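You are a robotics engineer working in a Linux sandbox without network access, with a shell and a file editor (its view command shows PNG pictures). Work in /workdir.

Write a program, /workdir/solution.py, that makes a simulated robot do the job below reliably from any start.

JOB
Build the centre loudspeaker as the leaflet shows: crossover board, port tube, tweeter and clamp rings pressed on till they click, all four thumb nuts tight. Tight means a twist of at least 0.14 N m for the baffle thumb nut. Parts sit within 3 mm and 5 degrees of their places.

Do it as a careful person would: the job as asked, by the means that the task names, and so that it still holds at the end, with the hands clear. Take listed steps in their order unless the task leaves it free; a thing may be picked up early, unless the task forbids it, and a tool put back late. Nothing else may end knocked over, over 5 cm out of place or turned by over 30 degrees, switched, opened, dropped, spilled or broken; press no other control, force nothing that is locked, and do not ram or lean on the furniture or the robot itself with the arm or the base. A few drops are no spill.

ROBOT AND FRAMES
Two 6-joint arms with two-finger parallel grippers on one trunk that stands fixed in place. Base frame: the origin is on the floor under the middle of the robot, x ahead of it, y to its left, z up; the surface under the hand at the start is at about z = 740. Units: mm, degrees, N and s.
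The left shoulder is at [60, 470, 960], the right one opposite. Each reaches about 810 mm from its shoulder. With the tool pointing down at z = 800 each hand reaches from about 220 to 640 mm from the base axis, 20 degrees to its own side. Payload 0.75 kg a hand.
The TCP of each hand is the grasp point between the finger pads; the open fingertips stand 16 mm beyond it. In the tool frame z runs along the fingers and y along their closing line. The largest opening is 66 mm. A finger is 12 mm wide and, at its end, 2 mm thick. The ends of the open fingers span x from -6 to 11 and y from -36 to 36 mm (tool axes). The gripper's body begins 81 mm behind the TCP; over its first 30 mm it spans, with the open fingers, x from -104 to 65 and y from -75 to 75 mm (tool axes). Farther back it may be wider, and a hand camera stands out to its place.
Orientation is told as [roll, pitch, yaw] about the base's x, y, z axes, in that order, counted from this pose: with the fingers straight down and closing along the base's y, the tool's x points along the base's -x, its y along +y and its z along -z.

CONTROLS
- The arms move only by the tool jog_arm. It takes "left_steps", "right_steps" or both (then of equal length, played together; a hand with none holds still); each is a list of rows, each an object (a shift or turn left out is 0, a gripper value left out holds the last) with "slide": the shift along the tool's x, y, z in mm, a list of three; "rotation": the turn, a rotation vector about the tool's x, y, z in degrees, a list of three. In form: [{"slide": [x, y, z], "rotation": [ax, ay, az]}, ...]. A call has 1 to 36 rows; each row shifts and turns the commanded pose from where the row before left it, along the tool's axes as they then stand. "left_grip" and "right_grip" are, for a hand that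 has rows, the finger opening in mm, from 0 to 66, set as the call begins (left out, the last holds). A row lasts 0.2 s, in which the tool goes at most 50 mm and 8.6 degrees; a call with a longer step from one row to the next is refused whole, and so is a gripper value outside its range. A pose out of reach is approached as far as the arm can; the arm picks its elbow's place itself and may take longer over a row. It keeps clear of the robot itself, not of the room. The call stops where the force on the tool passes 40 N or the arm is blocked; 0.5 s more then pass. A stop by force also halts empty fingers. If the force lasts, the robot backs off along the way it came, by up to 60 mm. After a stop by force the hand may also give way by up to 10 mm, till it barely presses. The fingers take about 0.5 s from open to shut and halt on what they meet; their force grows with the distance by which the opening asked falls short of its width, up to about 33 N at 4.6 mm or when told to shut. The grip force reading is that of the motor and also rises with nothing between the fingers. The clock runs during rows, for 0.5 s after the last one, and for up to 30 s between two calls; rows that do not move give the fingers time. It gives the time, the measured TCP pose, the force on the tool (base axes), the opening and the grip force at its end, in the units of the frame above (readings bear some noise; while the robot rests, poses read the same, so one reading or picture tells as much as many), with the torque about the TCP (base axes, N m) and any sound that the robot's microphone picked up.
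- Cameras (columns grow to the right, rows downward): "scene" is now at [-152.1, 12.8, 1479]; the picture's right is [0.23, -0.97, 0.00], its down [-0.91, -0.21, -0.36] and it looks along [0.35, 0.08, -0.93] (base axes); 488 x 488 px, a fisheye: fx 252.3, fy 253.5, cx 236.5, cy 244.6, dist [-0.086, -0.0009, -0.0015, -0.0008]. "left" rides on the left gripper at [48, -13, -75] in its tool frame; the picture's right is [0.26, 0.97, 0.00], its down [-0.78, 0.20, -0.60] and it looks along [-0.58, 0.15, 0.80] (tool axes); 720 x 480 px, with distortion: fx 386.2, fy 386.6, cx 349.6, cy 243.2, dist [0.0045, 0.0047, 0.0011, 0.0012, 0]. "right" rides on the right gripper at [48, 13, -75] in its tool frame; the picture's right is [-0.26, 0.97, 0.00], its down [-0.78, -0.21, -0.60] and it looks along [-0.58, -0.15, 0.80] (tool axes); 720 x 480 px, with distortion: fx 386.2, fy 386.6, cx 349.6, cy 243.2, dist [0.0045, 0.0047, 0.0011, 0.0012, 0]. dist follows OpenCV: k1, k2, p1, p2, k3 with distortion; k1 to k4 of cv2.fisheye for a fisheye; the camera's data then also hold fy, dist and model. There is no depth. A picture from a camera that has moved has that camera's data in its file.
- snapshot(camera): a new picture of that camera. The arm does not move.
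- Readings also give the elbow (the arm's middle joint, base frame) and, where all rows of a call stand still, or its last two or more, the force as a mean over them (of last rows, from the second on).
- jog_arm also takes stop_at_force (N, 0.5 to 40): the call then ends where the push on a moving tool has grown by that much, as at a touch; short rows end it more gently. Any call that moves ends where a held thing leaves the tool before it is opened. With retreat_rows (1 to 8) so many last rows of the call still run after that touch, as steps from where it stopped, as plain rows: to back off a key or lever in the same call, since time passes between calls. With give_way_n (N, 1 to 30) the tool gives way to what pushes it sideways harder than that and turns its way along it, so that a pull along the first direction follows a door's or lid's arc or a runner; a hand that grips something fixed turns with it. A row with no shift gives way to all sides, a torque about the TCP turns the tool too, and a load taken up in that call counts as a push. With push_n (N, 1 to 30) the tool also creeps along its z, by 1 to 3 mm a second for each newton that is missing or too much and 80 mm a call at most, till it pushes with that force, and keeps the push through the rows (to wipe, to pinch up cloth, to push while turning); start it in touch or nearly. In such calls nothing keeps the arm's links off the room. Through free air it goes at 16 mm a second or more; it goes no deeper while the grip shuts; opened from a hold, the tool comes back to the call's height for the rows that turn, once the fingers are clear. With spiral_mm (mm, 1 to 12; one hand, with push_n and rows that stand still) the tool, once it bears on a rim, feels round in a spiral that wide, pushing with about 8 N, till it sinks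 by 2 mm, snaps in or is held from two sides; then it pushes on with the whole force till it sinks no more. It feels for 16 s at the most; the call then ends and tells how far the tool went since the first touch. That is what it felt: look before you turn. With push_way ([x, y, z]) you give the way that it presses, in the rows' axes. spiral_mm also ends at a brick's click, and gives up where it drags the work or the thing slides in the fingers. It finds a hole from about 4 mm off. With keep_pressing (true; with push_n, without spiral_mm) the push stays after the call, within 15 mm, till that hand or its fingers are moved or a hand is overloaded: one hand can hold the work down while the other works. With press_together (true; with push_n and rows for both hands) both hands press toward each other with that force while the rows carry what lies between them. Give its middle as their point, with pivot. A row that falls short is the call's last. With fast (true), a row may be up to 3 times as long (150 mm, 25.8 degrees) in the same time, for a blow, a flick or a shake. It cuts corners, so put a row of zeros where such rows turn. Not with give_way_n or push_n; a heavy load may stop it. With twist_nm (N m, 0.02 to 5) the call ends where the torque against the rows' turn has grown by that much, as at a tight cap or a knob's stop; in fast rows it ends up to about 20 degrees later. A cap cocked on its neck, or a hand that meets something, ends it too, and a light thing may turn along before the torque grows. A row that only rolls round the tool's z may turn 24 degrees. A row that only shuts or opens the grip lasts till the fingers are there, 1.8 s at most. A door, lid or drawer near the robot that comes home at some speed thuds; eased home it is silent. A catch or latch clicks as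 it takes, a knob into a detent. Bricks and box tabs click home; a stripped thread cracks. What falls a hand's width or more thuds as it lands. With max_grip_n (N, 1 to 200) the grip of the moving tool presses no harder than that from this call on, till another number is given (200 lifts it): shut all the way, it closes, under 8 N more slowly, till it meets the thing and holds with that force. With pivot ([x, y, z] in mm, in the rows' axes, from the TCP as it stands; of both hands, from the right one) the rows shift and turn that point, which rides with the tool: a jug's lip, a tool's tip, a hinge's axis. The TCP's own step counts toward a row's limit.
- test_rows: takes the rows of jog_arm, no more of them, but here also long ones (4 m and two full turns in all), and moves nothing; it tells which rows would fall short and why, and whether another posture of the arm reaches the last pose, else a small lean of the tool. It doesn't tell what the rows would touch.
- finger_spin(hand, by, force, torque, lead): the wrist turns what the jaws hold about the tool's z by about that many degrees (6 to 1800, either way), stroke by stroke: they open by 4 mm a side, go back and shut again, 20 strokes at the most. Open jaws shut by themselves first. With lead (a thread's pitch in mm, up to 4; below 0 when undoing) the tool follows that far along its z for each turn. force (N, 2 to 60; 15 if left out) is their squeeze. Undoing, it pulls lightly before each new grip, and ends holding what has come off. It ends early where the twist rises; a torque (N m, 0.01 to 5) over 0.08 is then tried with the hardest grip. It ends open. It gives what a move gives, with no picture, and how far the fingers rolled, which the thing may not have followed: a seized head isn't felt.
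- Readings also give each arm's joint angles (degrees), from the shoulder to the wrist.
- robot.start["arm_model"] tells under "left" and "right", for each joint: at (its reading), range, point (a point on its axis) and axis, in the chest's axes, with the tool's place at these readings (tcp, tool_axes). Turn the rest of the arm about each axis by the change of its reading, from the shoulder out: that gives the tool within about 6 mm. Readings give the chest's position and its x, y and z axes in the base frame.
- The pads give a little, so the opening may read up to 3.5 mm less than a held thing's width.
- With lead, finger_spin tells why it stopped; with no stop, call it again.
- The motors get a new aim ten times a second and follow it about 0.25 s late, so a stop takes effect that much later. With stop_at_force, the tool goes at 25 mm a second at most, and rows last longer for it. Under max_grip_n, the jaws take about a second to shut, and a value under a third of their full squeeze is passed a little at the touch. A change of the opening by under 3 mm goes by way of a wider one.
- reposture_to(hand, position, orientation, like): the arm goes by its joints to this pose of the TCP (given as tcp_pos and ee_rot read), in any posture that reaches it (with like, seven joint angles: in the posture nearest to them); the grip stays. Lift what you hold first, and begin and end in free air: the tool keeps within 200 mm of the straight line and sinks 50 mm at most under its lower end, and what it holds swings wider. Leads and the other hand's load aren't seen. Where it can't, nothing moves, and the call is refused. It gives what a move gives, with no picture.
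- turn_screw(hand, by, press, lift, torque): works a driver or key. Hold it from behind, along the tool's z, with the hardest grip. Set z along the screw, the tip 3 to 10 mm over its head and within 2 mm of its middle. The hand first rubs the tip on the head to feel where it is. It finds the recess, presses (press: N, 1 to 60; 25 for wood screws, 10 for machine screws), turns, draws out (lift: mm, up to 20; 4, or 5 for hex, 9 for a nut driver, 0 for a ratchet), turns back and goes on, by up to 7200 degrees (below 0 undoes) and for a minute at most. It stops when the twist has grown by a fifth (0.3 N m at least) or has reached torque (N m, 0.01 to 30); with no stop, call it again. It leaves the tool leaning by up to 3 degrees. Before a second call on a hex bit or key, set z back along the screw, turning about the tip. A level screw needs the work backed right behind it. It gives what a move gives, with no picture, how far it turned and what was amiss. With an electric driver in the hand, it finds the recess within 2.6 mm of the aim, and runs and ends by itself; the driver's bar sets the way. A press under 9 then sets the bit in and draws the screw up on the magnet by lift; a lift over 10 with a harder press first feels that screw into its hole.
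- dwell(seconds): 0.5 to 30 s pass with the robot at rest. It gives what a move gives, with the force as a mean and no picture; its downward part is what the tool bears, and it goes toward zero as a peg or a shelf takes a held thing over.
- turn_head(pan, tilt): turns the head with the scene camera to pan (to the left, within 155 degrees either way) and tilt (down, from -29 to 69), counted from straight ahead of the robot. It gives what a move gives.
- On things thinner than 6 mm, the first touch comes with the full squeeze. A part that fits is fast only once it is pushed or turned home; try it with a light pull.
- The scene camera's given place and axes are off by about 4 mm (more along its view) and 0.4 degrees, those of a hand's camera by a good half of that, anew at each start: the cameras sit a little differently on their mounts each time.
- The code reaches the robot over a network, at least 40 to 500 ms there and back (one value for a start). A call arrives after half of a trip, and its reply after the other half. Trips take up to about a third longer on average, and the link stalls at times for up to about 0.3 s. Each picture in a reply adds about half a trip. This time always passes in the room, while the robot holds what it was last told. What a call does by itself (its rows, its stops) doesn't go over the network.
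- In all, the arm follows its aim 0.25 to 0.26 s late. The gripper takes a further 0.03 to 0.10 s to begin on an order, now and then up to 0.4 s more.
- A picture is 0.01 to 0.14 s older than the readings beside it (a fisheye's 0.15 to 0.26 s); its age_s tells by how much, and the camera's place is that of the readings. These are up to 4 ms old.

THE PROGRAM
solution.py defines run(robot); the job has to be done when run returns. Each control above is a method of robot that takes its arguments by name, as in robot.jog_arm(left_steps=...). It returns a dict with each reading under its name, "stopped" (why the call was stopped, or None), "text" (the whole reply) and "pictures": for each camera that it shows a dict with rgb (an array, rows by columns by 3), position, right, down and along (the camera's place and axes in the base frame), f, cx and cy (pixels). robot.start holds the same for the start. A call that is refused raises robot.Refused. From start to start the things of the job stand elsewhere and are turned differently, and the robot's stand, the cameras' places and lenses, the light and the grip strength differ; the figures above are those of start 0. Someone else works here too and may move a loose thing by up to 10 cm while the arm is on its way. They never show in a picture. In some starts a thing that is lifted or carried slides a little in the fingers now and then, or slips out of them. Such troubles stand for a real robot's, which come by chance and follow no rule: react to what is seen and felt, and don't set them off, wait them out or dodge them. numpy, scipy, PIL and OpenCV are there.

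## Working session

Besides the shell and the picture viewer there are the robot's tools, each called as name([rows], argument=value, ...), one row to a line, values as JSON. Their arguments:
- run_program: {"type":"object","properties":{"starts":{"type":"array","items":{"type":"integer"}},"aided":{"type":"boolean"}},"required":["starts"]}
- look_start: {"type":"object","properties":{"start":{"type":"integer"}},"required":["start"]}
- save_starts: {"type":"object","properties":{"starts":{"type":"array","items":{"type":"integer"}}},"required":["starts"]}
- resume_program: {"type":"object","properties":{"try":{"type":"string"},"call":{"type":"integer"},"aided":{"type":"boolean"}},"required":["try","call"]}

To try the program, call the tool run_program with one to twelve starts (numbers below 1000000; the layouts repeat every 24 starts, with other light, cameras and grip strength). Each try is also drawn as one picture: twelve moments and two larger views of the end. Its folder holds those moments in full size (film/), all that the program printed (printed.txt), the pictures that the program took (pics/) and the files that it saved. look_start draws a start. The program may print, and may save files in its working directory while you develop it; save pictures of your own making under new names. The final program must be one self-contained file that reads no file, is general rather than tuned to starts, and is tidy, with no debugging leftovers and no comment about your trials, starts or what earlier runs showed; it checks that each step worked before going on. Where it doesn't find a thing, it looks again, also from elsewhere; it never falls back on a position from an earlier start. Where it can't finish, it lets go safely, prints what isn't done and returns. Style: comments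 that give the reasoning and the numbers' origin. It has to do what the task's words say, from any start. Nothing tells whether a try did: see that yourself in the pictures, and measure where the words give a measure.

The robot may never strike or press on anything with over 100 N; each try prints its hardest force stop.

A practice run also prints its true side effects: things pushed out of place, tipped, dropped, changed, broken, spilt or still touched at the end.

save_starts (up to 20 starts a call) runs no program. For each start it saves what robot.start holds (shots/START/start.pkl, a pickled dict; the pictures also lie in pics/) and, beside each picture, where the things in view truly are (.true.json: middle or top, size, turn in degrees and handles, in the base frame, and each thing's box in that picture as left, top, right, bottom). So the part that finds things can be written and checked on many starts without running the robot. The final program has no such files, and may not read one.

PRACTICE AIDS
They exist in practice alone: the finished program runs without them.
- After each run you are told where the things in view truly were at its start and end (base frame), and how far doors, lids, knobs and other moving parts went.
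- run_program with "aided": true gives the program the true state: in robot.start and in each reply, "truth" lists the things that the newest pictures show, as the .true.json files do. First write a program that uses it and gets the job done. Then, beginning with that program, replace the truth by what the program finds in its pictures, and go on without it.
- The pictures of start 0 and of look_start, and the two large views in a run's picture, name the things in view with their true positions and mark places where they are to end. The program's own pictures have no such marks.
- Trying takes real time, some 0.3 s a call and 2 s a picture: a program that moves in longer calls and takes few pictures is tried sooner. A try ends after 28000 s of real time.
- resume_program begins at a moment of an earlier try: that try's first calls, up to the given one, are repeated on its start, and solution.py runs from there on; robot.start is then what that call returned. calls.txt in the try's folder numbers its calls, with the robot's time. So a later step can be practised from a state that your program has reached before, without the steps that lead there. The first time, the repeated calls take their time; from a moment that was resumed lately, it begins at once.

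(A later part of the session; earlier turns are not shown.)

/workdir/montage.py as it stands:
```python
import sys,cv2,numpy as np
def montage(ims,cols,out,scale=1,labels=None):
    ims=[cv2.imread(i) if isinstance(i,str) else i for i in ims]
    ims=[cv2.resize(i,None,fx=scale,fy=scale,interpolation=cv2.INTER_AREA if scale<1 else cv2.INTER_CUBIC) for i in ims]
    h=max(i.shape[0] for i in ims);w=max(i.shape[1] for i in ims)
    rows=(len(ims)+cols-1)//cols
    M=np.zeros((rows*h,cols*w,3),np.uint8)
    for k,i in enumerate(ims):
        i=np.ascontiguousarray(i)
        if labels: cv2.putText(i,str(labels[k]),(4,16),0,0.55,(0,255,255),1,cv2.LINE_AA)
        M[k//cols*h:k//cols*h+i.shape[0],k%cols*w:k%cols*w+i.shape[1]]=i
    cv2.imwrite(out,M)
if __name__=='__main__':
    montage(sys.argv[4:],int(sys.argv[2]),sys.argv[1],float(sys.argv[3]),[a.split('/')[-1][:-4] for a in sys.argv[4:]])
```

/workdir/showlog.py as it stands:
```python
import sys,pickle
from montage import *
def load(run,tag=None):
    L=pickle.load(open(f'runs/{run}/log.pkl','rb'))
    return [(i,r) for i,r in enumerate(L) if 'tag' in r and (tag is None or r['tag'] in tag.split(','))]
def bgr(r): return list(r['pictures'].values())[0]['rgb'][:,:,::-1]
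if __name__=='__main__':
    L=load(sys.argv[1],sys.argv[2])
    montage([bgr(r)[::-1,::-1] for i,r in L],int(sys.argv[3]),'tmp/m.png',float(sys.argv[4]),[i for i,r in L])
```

run_program(starts=[0,1,2,3,4,5,6,7,8,9,10,11], aided=true)

```text
start 0: the program ran to its end; ended at 188 s after 148 calls; force stops 0; side effects: none; picture: runs/007_start0/film.png
truly, at the start (base frame, mm): speaker cabinet middle [542.0, 114.0, 788.0], turned -90.0 degrees; window brace middle [547.0, 380.0, 778.0], turned -8.0 degrees; front baffle middle [535.0, 523.0, 762.0], turned -8.0 degrees; felt pad middle [417.0, 183.0, 751.0], turned 44.0 degrees; felt pad middle [382.0, 97.0, 751.0], turned -88.0 degrees; woofer middle [425.0, -230.0, 767.0], turned 107.0 degrees; woofer middle [399.0, -3.0, 761.0], turned -15.0 degrees; crossover board middle [661.0, 81.0, 751.0], turned 106.0 degrees; tweeter middle [742.0, -244.0, 752.0], turned 84.0 degrees; port tube middle [489.0, -138.0, 773.0], turned 170.0 degrees; clamp ring middle [494.0, -405.0, 746.0], turned 12.0 degrees; clamp ring middle [515.0, -200.0, 752.0], turned -90.0 degrees; baffle thumb nut middle [372.0, -370.0, 747.0], turned 165.0 degrees; baffle thumb nut middle [427.0, -294.0, 753.0], turned -58.0 degrees; baffle thumb nut middle [698.0, -331.0, 747.0], turned 52.0 degrees; baffle thumb nut middle [547.0, -146.0, 753.0], turned -5.0 degrees
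truly, at the end (base frame, mm): speaker cabinet middle [542.0, 114.0, 788.0], turned -90.0 degrees; window brace middle [547.0, 380.0, 778.0], turned -8.0 degrees; front baffle middle [535.0, 523.0, 762.0], turned -8.0 degrees; felt pad middle [417.0, 183.0, 751.0], turned 44.0 degrees; felt pad middle [382.0, 97.0, 751.0], turned -88.0 degrees; woofer middle [425.0, -230.0, 767.0], turned 107.0 degrees; woofer middle [399.0, -3.0, 761.0], turned -15.0 degrees; crossover board middle [661.0, 81.0, 751.0], turned 106.0 degrees; tweeter middle [742.0, -244.0, 752.0], turned 84.0 degrees; port tube middle [489.0, -138.0, 773.0], turned 170.0 degrees; clamp ring middle [494.0, -405.0, 746.0], turned 12.0 degrees; clamp ring middle [515.0, -200.0, 752.0], turned -90.0 degrees; baffle thumb nut middle [372.0, -370.0, 747.0], turned 165.0 degrees; baffle thumb nut middle [427.0, -294.0, 753.0], turned -58.0 degrees; orange plug middle [400.0, -521.0, 746.0], turned -175.0 degrees; orange plug middle [440.0, -521.0, 746.0], turned -80.0 degrees

start 1: the program ran to its end; ended at 167 s after 148 calls; force stops 0; side effects: none; picture: runs/007_start1/film.png
truly, at the start (base frame, mm): speaker cabinet middle [495.0, 66.0, 788.0], turned -90.0 degrees; window brace middle [512.0, 330.0, 778.0], turned 0.0 degrees; front baffle middle [480.0, 470.0, 762.0], turned 0.0 degrees; felt pad middle [370.0, 330.0, 757.0], turned 0.0 degrees; felt pad middle [356.0, 185.0, 751.0], turned -104.0 degrees; woofer middle [644.0, -233.0, 761.0], turned 171.0 degrees; woofer middle [621.0, -63.0, 761.0], turned -156.0 degrees; crossover board middle [579.0, 365.0, 757.0], turned 88.0 degrees; tweeter middle [312.0, -309.0, 752.0], turned -138.0 degrees; port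 tube middle [432.0, -287.0, 773.0], turned 177.0 degrees; clamp ring middle [331.0, 76.0, 746.0], turned -162.0 degrees; clamp ring middle [579.0, -445.0, 746.0], turned 172.0 degrees; baffle thumb nut middle [377.0, -57.0, 747.0], turned -56.0 degrees; baffle thumb nut middle [641.0, -168.0, 747.0], turned 97.0 degrees; baffle thumb nut middle [530.0, -193.0, 753.0], turned -97.0 degrees; speaker driver tray middle [470.0, -240.0, 746.0], turned -90.0 degrees
truly, at the end (base frame, mm): speaker cabinet middle [495.0, 66.0, 788.0], turned -90.0 degrees; window brace middle [512.0, 330.0, 778.0], turned 0.0 degrees; front baffle middle [480.0, 470.0, 762.0], turned 0.0 degrees; felt pad middle [370.0, 330.0, 757.0], turned 0.0 degrees; felt pad middle [356.0, 185.0, 751.0], turned -104.0 degrees; woofer middle [644.0, -233.0, 761.0], turned 171.0 degrees; woofer middle [621.0, -63.0, 761.0], turned -156.0 degrees; crossover board middle [579.0, 365.0, 757.0], turned 88.0 degrees; tweeter middle [312.0, -309.0, 752.0], turned -138.0 degrees; port tube middle [432.0, -287.0, 773.0], turned 177.0 degrees; clamp ring middle [331.0, 76.0, 746.0], turned -162.0 degrees; clamp ring middle [579.0, -445.0, 746.0], turned 172.0 degrees; baffle thumb nut middle [377.0, -57.0, 747.0], turned -56.0 degrees; orange plug middle [350.0, -571.0, 746.0], turned -175.0 degrees; orange plug middle [390.0, -571.0, 746.0], turned -80.0 degrees; red plug middle [424.0, -571.0, 746.0], turned -6.0 degrees

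start 2: the program ran to its end; ended at 149 s after 148 calls; force stops 0; side effects: none; picture: runs/007_start2/film.png
truly, at the start (base frame, mm): speaker cabinet middle [493.0, -56.0, 788.0], turned -167.0 degrees; window brace middle [520.0, 282.0, 778.0], turned -3.0 degrees; front baffle middle [496.0, 423.0, 762.0], turned -3.0 degrees; felt pad middle [375.0, 104.0, 751.0], turned 69.0 degrees; felt pad middle [424.0, 304.0, 757.0], turned 134.0 degrees; woofer middle [703.0, -340.0, 761.0], turned -170.0 degrees; woofer middle [682.0, -237.0, 761.0], turned 177.0 degrees; crossover board middle [610.0, 98.0, 751.0], turned 146.0 degrees; tweeter middle [442.0, -314.0, 758.0], turned -108.0 degrees; port tube middle [313.0, -190.0, 767.0], turned -163.0 degrees; clamp ring middle [489.0, 127.0, 746.0], turned -153.0 degrees; clamp ring middle [602.0, -490.0, 746.0], turned -42.0 degrees; baffle thumb nut middle [486.0, -258.0, 753.0], turned -96.0 degrees; baffle thumb nut middle [447.0, -461.0, 747.0], turned 126.0 degrees; baffle thumb nut middle [319.0, -301.0, 747.0], turned 72.0 degrees; baffle thumb nut middle [316.0, -346.0, 747.0], turned 99.0 degrees
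truly, at the end (base frame, mm): speaker cabinet middle [493.0, -56.0, 788.0], turned -167.0 degrees; window brace middle [520.0, 282.0, 778.0], turned -3.0 degrees; front baffle middle [496.0, 423.0, 762.0], turned -3.0 degrees; felt pad middle [375.0, 104.0, 751.0], turned 69.0 degrees; felt pad middle [424.0, 304.0, 757.0], turned 134.0 degrees; woofer middle [703.0, -340.0, 761.0], turned -170.0 degrees; woofer middle [682.0, -237.0, 761.0], turned 177.0 degrees; crossover board middle [610.0, 98.0, 751.0], turned 146.0 degrees; tweeter middle [442.0, -314.0, 758.0], turned -108.0 degrees; port tube middle [313.0, -190.0, 767.0], turned -163.0 degrees; clamp ring middle [489.0, 127.0, 746.0], turned -153.0 degrees; clamp ring middle [602.0, -490.0, 746.0], turned -42.0 degrees; baffle thumb nut middle [486.0, -258.0, 753.0], turned -96.0 degrees; baffle thumb nut middle [447.0, -461.0, 747.0], turned 126.0 degrees; orange plug middle [350.0, -621.0, 746.0], turned -175.0 degrees; orange plug middle [390.0, -621.0, 746.0], turned -80.0 degrees

start 3: the program ran to its end; ended at 160 s after 148 calls; force stops 0; side effects: none; picture: runs/007_start3/film.png
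truly, at the start (base frame, mm): speaker cabinet middle [558.0, 20.0, 788.0], turned -111.0 degrees; window brace middle [508.0, 284.0, 778.0], turned 0.0 degrees; front baffle middle [477.0, 424.0, 762.0], turned 0.0 degrees; felt pad middle [420.0, 310.0, 757.0], turned -139.0 degrees; felt pad middle [401.0, 58.0, 751.0], turned -160.0 degrees; woofer middle [739.0, -408.0, 761.0], turned 111.0 degrees; woofer middle [464.0, -322.0, 767.0], turned 0.0 degrees; crossover board middle [698.0, 336.0, 751.0], turned -53.0 degrees; tweeter middle [328.0, -464.0, 752.0], turned -149.0 degrees; port tube middle [451.0, -506.0, 767.0], turned 131.0 degrees; clamp ring middle [659.0, -290.0, 746.0], turned 83.0 degrees; clamp ring middle [448.0, -222.0, 752.0], turned -102.0 degrees; baffle thumb nut middle [590.0, -259.0, 753.0], turned 5.0 degrees; baffle thumb nut middle [516.0, -210.0, 753.0], turned 1.0 degrees; baffle thumb nut middle [419.0, -34.0, 747.0], turned -130.0 degrees; baffle thumb nut middle [416.0, -101.0, 747.0], turned 170.0 degrees
truly, at the end (base frame, mm): speaker cabinet middle [558.0, 20.0, 788.0], turned -111.0 degrees; window brace middle [508.0, 284.0, 778.0], turned 0.0 degrees; front baffle middle [477.0, 424.0, 762.0], turned 0.0 degrees; felt pad middle [420.0, 310.0, 757.0], turned -139.0 degrees; felt pad middle [401.0, 58.0, 751.0], turned -160.0 degrees; woofer middle [739.0, -408.0, 761.0], turned 111.0 degrees; woofer middle [464.0, -322.0, 767.0], turned 0.0 degrees; crossover board middle [698.0, 336.0, 751.0], turned -53.0 degrees; tweeter middle [328.0, -464.0, 752.0], turned -149.0 degrees; port tube middle [451.0, -506.0, 767.0], turned 131.0 degrees; clamp ring middle [659.0, -290.0, 746.0], turned 83.0 degrees; clamp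 ring middle [448.0, -222.0, 752.0], turned -102.0 degrees; baffle thumb nut middle [516.0, -210.0, 753.0], turned 1.0 degrees; baffle thumb nut middle [419.0, -34.0, 747.0], turned -130.0 degrees; orange plug middle [350.0, -621.0, 746.0], turned -175.0 degrees; orange plug middle [390.0, -621.0, 746.0], turned -80.0 degrees

start 4: the program ran to its end; ended at 147 s after 148 calls; force stops 0; side effects: none; picture: runs/007_start4/film.png
truly, at the start (base frame, mm): speaker cabinet middle [508.0, 146.0, 788.0], turned -88.0 degrees; window brace middle [501.0, 429.0, 778.0], turned -1.0 degrees; front baffle middle [470.0, 570.0, 762.0], turned -1.0 degrees; felt pad middle [355.0, 211.0, 751.0], turned -6.0 degrees; felt pad middle [567.0, 441.0, 757.0], turned 98.0 degrees; woofer middle [631.0, 66.0, 761.0], turned -172.0 degrees; woofer middle [538.0, -221.0, 767.0], turned -113.0 degrees; crossover board middle [627.0, 274.0, 751.0], turned -102.0 degrees; tweeter middle [397.0, 4.0, 752.0], turned -105.0 degrees; port tube middle [381.0, -242.0, 773.0], turned -160.0 degrees; clamp ring middle [381.0, -86.0, 752.0], turned 74.0 degrees; clamp ring middle [621.0, -25.0, 746.0], turned 98.0 degrees; baffle thumb nut middle [650.0, 175.0, 747.0], turned -56.0 degrees; baffle thumb nut middle [361.0, 75.0, 747.0], turned 136.0 degrees; baffle thumb nut middle [644.0, -133.0, 747.0], turned 179.0 degrees; speaker driver tray middle [458.0, -168.0, 746.0], turned -92.0 degrees
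truly, at the end (base frame, mm): speaker cabinet middle [508.0, 146.0, 788.0], turned -88.0 degrees; window brace middle [501.0, 429.0, 778.0], turned -1.0 degrees; front baffle middle [470.0, 570.0, 762.0], turned -1.0 degrees; felt pad middle [355.0, 211.0, 751.0], turned -6.0 degrees; felt pad middle [567.0, 441.0, 757.0], turned 98.0 degrees; woofer middle [631.0, 66.0, 761.0], turned -172.0 degrees; woofer middle [538.0, -221.0, 767.0], turned -113.0 degrees; crossover board middle [627.0, 274.0, 751.0], turned -102.0 degrees; tweeter middle [397.0, 4.0, 752.0], turned -105.0 degrees; port tube middle [381.0, -242.0, 773.0], turned -160.0 degrees; clamp ring middle [381.0, -86.0, 752.0], turned 74.0 degrees; clamp ring middle [621.0, -25.0, 746.0], turned 98.0 degrees; baffle thumb nut middle [650.0, 175.0, 747.0], turned -56.0 degrees; baffle thumb nut middle [361.0, 75.0, 747.0], turned 136.0 degrees; baffle thumb nut middle [644.0, -133.0, 747.0], turned 179.0 degrees; orange plug middle [350.0, -471.0, 746.0], turned -175.0 degrees

start 5: the program ran to its end; ended at 207 s after 148 calls; force stops 0; side effects: none; picture: runs/007_start5/film.png
truly, at the start (base frame, mm): speaker cabinet middle [533.0, 84.0, 788.0], turned 88.0 degrees; window brace middle [512.0, 330.0, 778.0], turned 0.0 degrees; front baffle middle [480.0, 470.0, 762.0], turned 0.0 degrees; felt pad middle [370.0, 330.0, 757.0], turned 0.0 degrees; felt pad middle [393.0, 158.0, 751.0], turned 37.0 degrees; woofer middle [310.0, -233.0, 761.0], turned -5.0 degrees; woofer middle [627.0, -123.0, 761.0], turned -154.0 degrees; crossover board middle [580.0, 330.0, 757.0], turned -90.0 degrees; tweeter middle [575.0, -281.0, 758.0], turned -78.0 degrees; port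 tube middle [397.0, -7.0, 767.0], turned -11.0 degrees; clamp ring middle [473.0, -170.0, 752.0], turned 77.0 degrees; clamp ring middle [414.0, -318.0, 752.0], turned -158.0 degrees; baffle thumb nut middle [652.0, -333.0, 747.0], turned 16.0 degrees; baffle thumb nut middle [368.0, 65.0, 747.0], turned 63.0 degrees; baffle thumb nut middle [349.0, -397.0, 747.0], turned 55.0 degrees; baffle thumb nut middle [636.0, -242.0, 747.0], turned -169.0 degrees
truly, at the end (base frame, mm): speaker cabinet middle [533.0, 84.0, 788.0], turned 88.0 degrees; window brace middle [512.0, 330.0, 778.0], turned 0.0 degrees; front baffle middle [480.0, 470.0, 762.0], turned 0.0 degrees; felt pad middle [370.0, 330.0, 757.0], turned 0.0 degrees; felt pad middle [393.0, 158.0, 751.0], turned 37.0 degrees; woofer middle [310.0, -233.0, 761.0], turned -5.0 degrees; woofer middle [627.0, -123.0, 761.0], turned -154.0 degrees; crossover board middle [580.0, 330.0, 757.0], turned -90.0 degrees; tweeter middle [575.0, -281.0, 758.0], turned -78.0 degrees; port tube middle [397.0, -7.0, 767.0], turned -11.0 degrees; clamp ring middle [473.0, -170.0, 752.0], turned 77.0 degrees; clamp ring middle [414.0, -318.0, 752.0], turned -158.0 degrees; baffle thumb nut middle [368.0, 65.0, 747.0], turned 63.0 degrees; baffle thumb nut middle [349.0, -397.0, 747.0], turned 55.0 degrees; orange plug middle [350.0, -571.0, 746.0], turned -175.0 degrees; orange plug middle [390.0, -571.0, 746.0], turned -80.0 degrees

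start 6: the program ran to its end; ended at 154 s after 148 calls; force stops 0; side effects: none; picture: runs/007_start6/film.png
truly, at the start (base frame, mm): speaker cabinet middle [504.0, 85.0, 788.0], turned 91.0 degrees; window brace middle [510.0, 334.0, 778.0], turned 1.0 degrees; front baffle middle [475.0, 474.0, 762.0], turned 1.0 degrees; felt pad middle [361.0, 189.0, 751.0], turned 134.0 degrees; felt pad middle [423.0, 349.0, 757.0], turned 121.0 degrees; woofer middle [345.0, 43.0, 761.0], turned -29.0 degrees; woofer middle [309.0, -332.0, 761.0], turned -106.0 degrees; crossover board middle [644.0, 126.0, 751.0], turned -104.0 degrees; tweeter middle [390.0, -423.0, 752.0], turned 4.0 degrees; port tube middle [438.0, -248.0, 773.0], turned 100.0 degrees; clamp ring middle [538.0, -434.0, 746.0], turned 148.0 degrees; clamp ring middle [717.0, -308.0, 746.0], turned -4.0 degrees; baffle thumb nut middle [414.0, 65.0, 747.0], turned 16.0 degrees; baffle thumb nut middle [613.0, -11.0, 747.0], turned -89.0 degrees; baffle thumb nut middle [619.0, -430.0, 747.0], turned 19.0 degrees; baffle thumb nut middle [457.0, -427.0, 747.0], turned -178.0 degrees
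truly, at the end (base frame, mm): speaker cabinet middle [504.0, 85.0, 788.0], turned 91.0 degrees; window brace middle [510.0, 334.0, 778.0], turned 1.0 degrees; front baffle middle [475.0, 474.0, 762.0], turned 1.0 degrees; felt pad middle [361.0, 189.0, 751.0], turned 134.0 degrees; felt pad middle [423.0, 349.0, 757.0], turned 121.0 degrees; woofer middle [345.0, 43.0, 761.0], turned -29.0 degrees; woofer middle [309.0, -332.0, 761.0], turned -106.0 degrees; crossover board middle [644.0, 126.0, 751.0], turned -104.0 degrees; tweeter middle [390.0, -423.0, 752.0], turned 4.0 degrees; port tube middle [438.0, -248.0, 773.0], turned 100.0 degrees; clamp ring middle [538.0, -434.0, 746.0], turned 148.0 degrees; clamp ring middle [717.0, -308.0, 746.0], turned -4.0 degrees; baffle thumb nut middle [414.0, 65.0, 747.0], turned 16.0 degrees; baffle thumb nut middle [619.0, -430.0, 747.0], turned 19.0 degrees; baffle thumb nut middle [457.0, -427.0, 747.0], turned -178.0 degrees; orange plug middle [350.0, -571.0, 746.0], turned -175.0 degrees

start 7: the program ran to its end; ended at 140 s after 148 calls; force stops 0; side effects: none; picture: runs/007_start7/film.png
truly, at the start (base frame, mm): speaker cabinet middle [505.0, 162.0, 788.0], turned -89.0 degrees; window brace middle [512.0, 430.0, 778.0], turned 0.0 degrees; front baffle middle [480.0, 570.0, 762.0], turned 0.0 degrees; felt pad middle [419.0, 448.0, 757.0], turned -94.0 degrees; felt pad middle [386.0, 255.0, 751.0], turned -158.0 degrees; woofer middle [701.0, -167.0, 761.0], turned -26.0 degrees; woofer middle [606.0, -315.0, 761.0], turned 155.0 degrees; crossover board middle [585.0, 460.0, 757.0], turned 82.0 degrees; tweeter middle [479.0, -180.0, 758.0], turned 22.0 degrees; port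 tube middle [619.0, 101.0, 767.0], turned 58.0 degrees; clamp ring middle [318.0, 106.0, 746.0], turned 143.0 degrees; clamp ring middle [479.0, -347.0, 746.0], turned -145.0 degrees; baffle thumb nut middle [399.0, 53.0, 747.0], turned 76.0 degrees; baffle thumb nut middle [386.0, 146.0, 747.0], turned -173.0 degrees; baffle thumb nut middle [392.0, -310.0, 747.0], turned -116.0 degrees; baffle thumb nut middle [292.0, -101.0, 747.0], turned -147.0 degrees
truly, at the end (base frame, mm): speaker cabinet middle [505.0, 162.0, 788.0], turned -89.0 degrees; window brace middle [512.0, 430.0, 778.0], turned 0.0 degrees; front baffle middle [480.0, 570.0, 762.0], turned 0.0 degrees; felt pad middle [419.0, 448.0, 757.0], turned -94.0 degrees; felt pad middle [386.0, 255.0, 751.0], turned -158.0 degrees; woofer middle [701.0, -167.0, 761.0], turned -26.0 degrees; woofer middle [606.0, -315.0, 761.0], turned 155.0 degrees; crossover board middle [585.0, 460.0, 757.0], turned 82.0 degrees; tweeter middle [479.0, -180.0, 758.0], turned 22.0 degrees; port tube middle [619.0, 101.0, 767.0], turned 58.0 degrees; clamp ring middle [318.0, 106.0, 746.0], turned 143.0 degrees; clamp ring middle [479.0, -347.0, 746.0], turned -145.0 degrees; baffle thumb nut middle [399.0, 53.0, 747.0], turned 76.0 degrees; baffle thumb nut middle [386.0, 146.0, 747.0], turned -173.0 degrees; baffle thumb nut middle [392.0, -310.0, 747.0], turned -116.0 degrees; orange plug middle [350.0, -471.0, 746.0], turned -175.0 degrees

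start 8: the program ran to its end; ended at 152 s after 148 calls; force stops 0; side effects: none; picture: runs/007_start8/film.png
truly, at the start (base frame, mm): speaker cabinet middle [450.0, 70.0, 788.0], turned -90.0 degrees; window brace middle [462.0, 330.0, 778.0], turned 0.0 degrees; front baffle middle [430.0, 470.0, 762.0], turned 0.0 degrees; felt pad middle [320.0, 330.0, 757.0], turned 0.0 degrees; felt pad middle [607.0, 148.0, 751.0], turned 126.0 degrees; woofer middle [342.0, 105.0, 761.0], turned -114.0 degrees; woofer middle [612.0, -223.0, 761.0], turned -48.0 degrees; crossover board middle [536.0, 370.0, 757.0], turned -95.0 degrees; tweeter middle [336.0, -262.0, 758.0], turned -176.0 degrees; port tube middle [410.0, -208.0, 773.0], turned -171.0 degrees; clamp ring middle [605.0, -136.0, 746.0], turned 86.0 degrees; clamp ring middle [396.0, -398.0, 746.0], turned -92.0 degrees; baffle thumb nut middle [472.0, -95.0, 750.0], turned -170.0 degrees; baffle thumb nut middle [528.0, -85.0, 747.0], turned 18.0 degrees; baffle thumb nut middle [520.0, -197.0, 753.0], turned -129.0 degrees; speaker driver tray middle [420.0, -240.0, 746.0], turned -90.0 degrees
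truly, at the end (base frame, mm): speaker cabinet middle [450.0, 70.0, 788.0], turned -90.0 degrees; window brace middle [462.0, 330.0, 778.0], turned 0.0 degrees; front baffle middle [430.0, 470.0, 762.0], turned 0.0 degrees; felt pad middle [320.0, 330.0, 757.0], turned 0.0 degrees; felt pad middle [607.0, 148.0, 751.0], turned 126.0 degrees; woofer middle [342.0, 105.0, 761.0], turned -114.0 degrees; woofer middle [612.0, -223.0, 761.0], turned -48.0 degrees; crossover board middle [536.0, 370.0, 757.0], turned -95.0 degrees; tweeter middle [336.0, -262.0, 758.0], turned -176.0 degrees; port tube middle [410.0, -208.0, 773.0], turned -171.0 degrees; clamp ring middle [605.0, -136.0, 746.0], turned 86.0 degrees; clamp ring middle [396.0, -398.0, 746.0], turned -92.0 degrees; baffle thumb nut middle [520.0, -197.0, 753.0], turned -129.0 degrees; orange plug middle [300.0, -571.0, 746.0], turned -175.0 degrees; orange plug middle [340.0, -571.0, 746.0], turned -80.0 degrees; red plug middle [374.0, -571.0, 746.0], turned -6.0 degrees

start 9: the program ran to its end; ended at 173 s after 148 calls; force stops 0; side effects: none; picture: runs/007_start9/film.png
truly, at the start (base frame, mm): speaker cabinet middle [541.0, 27.0, 788.0], turned -61.0 degrees; window brace middle [524.0, 286.0, 778.0], turned -1.0 degrees; front baffle middle [494.0, 426.0, 762.0], turned -1.0 degrees; felt pad middle [382.0, 287.0, 757.0], turned -1.0 degrees; felt pad middle [457.0, 287.0, 757.0], turned -1.0 degrees; woofer middle [494.0, -200.0, 767.0], turned -138.0 degrees; woofer middle [746.0, -342.0, 761.0], turned -89.0 degrees; crossover board middle [355.0, 74.0, 751.0], turned 11.0 degrees; tweeter middle [662.0, -270.0, 752.0], turned -57.0 degrees; port tube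 middle [469.0, -458.0, 767.0], turned 34.0 degrees; clamp ring middle [362.0, -319.0, 752.0], turned 91.0 degrees; clamp ring middle [379.0, -229.0, 752.0], turned 82.0 degrees; baffle thumb nut middle [390.0, -396.0, 753.0], turned 155.0 degrees; baffle thumb nut middle [673.0, -166.0, 747.0], turned 51.0 degrees; baffle thumb nut middle [358.0, -111.0, 747.0], turned 32.0 degrees; speaker driver tray middle [463.0, -288.0, 746.0], turned -91.0 degrees
truly, at the end (base frame, mm): speaker cabinet middle [541.0, 27.0, 788.0], turned -61.0 degrees; window brace middle [524.0, 286.0, 778.0], turned -1.0 degrees; front baffle middle [494.0, 426.0, 762.0], turned -1.0 degrees; felt pad middle [382.0, 287.0, 757.0], turned -1.0 degrees; felt pad middle [457.0, 287.0, 757.0], turned -1.0 degrees; woofer middle [494.0, -200.0, 767.0], turned -138.0 degrees; woofer middle [746.0, -342.0, 761.0], turned -89.0 degrees; crossover board middle [355.0, 74.0, 751.0], turned 11.0 degrees; tweeter middle [662.0, -270.0, 752.0], turned -57.0 degrees; port tube middle [469.0, -458.0, 767.0], turned 34.0 degrees; clamp ring middle [362.0, -319.0, 752.0], turned 91.0 degrees; clamp ring middle [379.0, -229.0, 752.0], turned 82.0 degrees; baffle thumb nut middle [390.0, -396.0, 753.0], turned 155.0 degrees; baffle thumb nut middle [312.0, -15.0, 747.0], turned -68.0 degrees; orange plug middle [350.0, -621.0, 746.0], turned -175.0 degrees; orange plug middle [390.0, -621.0, 746.0], turned -80.0 degrees

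start 10: the program ran to its end; ended at 146 s after 148 calls; force stops 0; side effects: none; picture: runs/007_start10/film.png
truly, at the start (base frame, mm): speaker cabinet middle [484.0, 68.0, 788.0], turned -94.0 degrees; window brace middle [516.0, 339.0, 778.0], turned 2.0 degrees; front baffle middle [480.0, 478.0, 762.0], turned 2.0 degrees; felt pad middle [449.0, 311.0, 757.0], turned -62.0 degrees; felt pad middle [606.0, 126.0, 751.0], turned 29.0 degrees; woofer middle [477.0, -201.0, 767.0], turned -160.0 degrees; woofer middle [317.0, -403.0, 761.0], turned 129.0 degrees; crossover board middle [368.0, 131.0, 751.0], turned 172.0 degrees; tweeter middle [306.0, -147.0, 752.0], turned -16.0 degrees; port tube middle [398.0, -438.0, 767.0], turned 28.0 degrees; clamp ring middle [341.0, 27.0, 746.0], turned 122.0 degrees; clamp ring middle [689.0, -273.0, 746.0], turned -114.0 degrees; baffle thumb nut middle [642.0, -389.0, 747.0], turned -30.0 degrees; baffle thumb nut middle [472.0, -398.0, 747.0], turned 6.0 degrees; baffle thumb nut middle [389.0, -322.0, 753.0], turned 166.0 degrees; speaker driver tray middle [470.0, -240.0, 746.0], turned -90.0 degrees
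truly, at the end (base frame, mm): speaker cabinet middle [484.0, 68.0, 788.0], turned -94.0 degrees; window brace middle [516.0, 339.0, 778.0], turned 2.0 degrees; front baffle middle [480.0, 478.0, 762.0], turned 2.0 degrees; felt pad middle [449.0, 311.0, 757.0], turned -62.0 degrees; felt pad middle [606.0, 126.0, 751.0], turned 29.0 degrees; woofer middle [477.0, -201.0, 767.0], turned -160.0 degrees; woofer middle [317.0, -403.0, 761.0], turned 129.0 degrees; crossover board middle [368.0, 131.0, 751.0], turned 172.0 degrees; tweeter middle [306.0, -147.0, 752.0], turned -16.0 degrees; port tube middle [398.0, -438.0, 767.0], turned 28.0 degrees; clamp ring middle [341.0, 27.0, 746.0], turned 122.0 degrees; clamp ring middle [689.0, -273.0, 746.0], turned -114.0 degrees; baffle thumb nut middle [472.0, -398.0, 747.0], turned 6.0 degrees; baffle thumb nut middle [389.0, -322.0, 753.0], turned 166.0 degrees; baffle thumb nut middle [339.0, -61.0, 747.0], turned -137.0 degrees; orange plug middle [350.0, -571.0, 746.0], turned -175.0 degrees

start 11: the program ran to its end; ended at 185 s after 148 calls; force stops 0; side effects: none; picture: runs/007_start11/film.png
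truly, at the start (base frame, mm): speaker cabinet middle [414.0, 130.0, 788.0], turned -31.0 degrees; window brace middle [476.0, 378.0, 778.0], turned 4.0 degrees; front baffle middle [433.0, 515.0, 762.0], turned 4.0 degrees; felt pad middle [335.0, 367.0, 757.0], turned 4.0 degrees; felt pad middle [409.0, 373.0, 757.0], turned 4.0 degrees; woofer middle [502.0, -152.0, 767.0], turned -148.0 degrees; woofer middle [638.0, -216.0, 761.0], turned -8.0 degrees; crossover board middle [551.0, 390.0, 757.0], turned 12.0 degrees; tweeter middle [341.0, -165.0, 758.0], turned -26.0 degrees; port tube middle [562.0, -375.0, 767.0], turned -72.0 degrees; clamp ring middle [415.0, -112.0, 752.0], turned -90.0 degrees; clamp ring middle [415.0, -200.0, 752.0], turned -90.0 degrees; baffle thumb nut middle [365.0, -380.0, 747.0], turned -165.0 degrees; baffle thumb nut middle [566.0, -25.0, 747.0], turned -46.0 degrees; baffle thumb nut middle [357.0, -291.0, 753.0], turned 34.0 degrees; speaker driver tray middle [420.0, -190.0, 746.0], turned -90.0 degrees
truly, at the end (base frame, mm): speaker cabinet middle [414.0, 130.0, 788.0], turned -31.0 degrees; window brace middle [476.0, 378.0, 778.0], turned 4.0 degrees; front baffle middle [433.0, 515.0, 762.0], turned 4.0 degrees; felt pad middle [335.0, 367.0, 757.0], turned 4.0 degrees; felt pad middle [409.0, 373.0, 757.0], turned 4.0 degrees; woofer middle [502.0, -152.0, 767.0], turned -148.0 degrees; woofer middle [638.0, -216.0, 761.0], turned -8.0 degrees; crossover board middle [551.0, 390.0, 757.0], turned 12.0 degrees; tweeter middle [341.0, -165.0, 758.0], turned -26.0 degrees; port tube middle [562.0, -375.0, 767.0], turned -72.0 degrees; clamp ring middle [415.0, -112.0, 752.0], turned -90.0 degrees; clamp ring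 middle [415.0, -200.0, 752.0], turned -90.0 degrees; baffle thumb nut middle [365.0, -380.0, 747.0], turned -165.0 degrees; baffle thumb nut middle [357.0, -291.0, 753.0], turned 34.0 degrees; orange plug middle [300.0, -521.0, 746.0], turned -175.0 degrees; orange plug middle [340.0, -521.0, 746.0], turned -80.0 degrees
```

```bash
cd /workdir; df -h . | tail -1; du -sh runs; python3 -c "
from showlog import *
L=load('007_start4','survey')
montage([bgr(r)[::-1,::-1] for i,r in L],4,'tmp/m.png',0.6,[i for i,r in L])
L=load('007_start4','finger')[:6]
montage([bgr(r) for i,r in L],3,'tmp/m1.png',0.6,[r['read']['left_finger_gap'] for i,r in L])
"
```

```text
/dev/vda        252G  3.0G   79G   4% /
1.6G	runs
```

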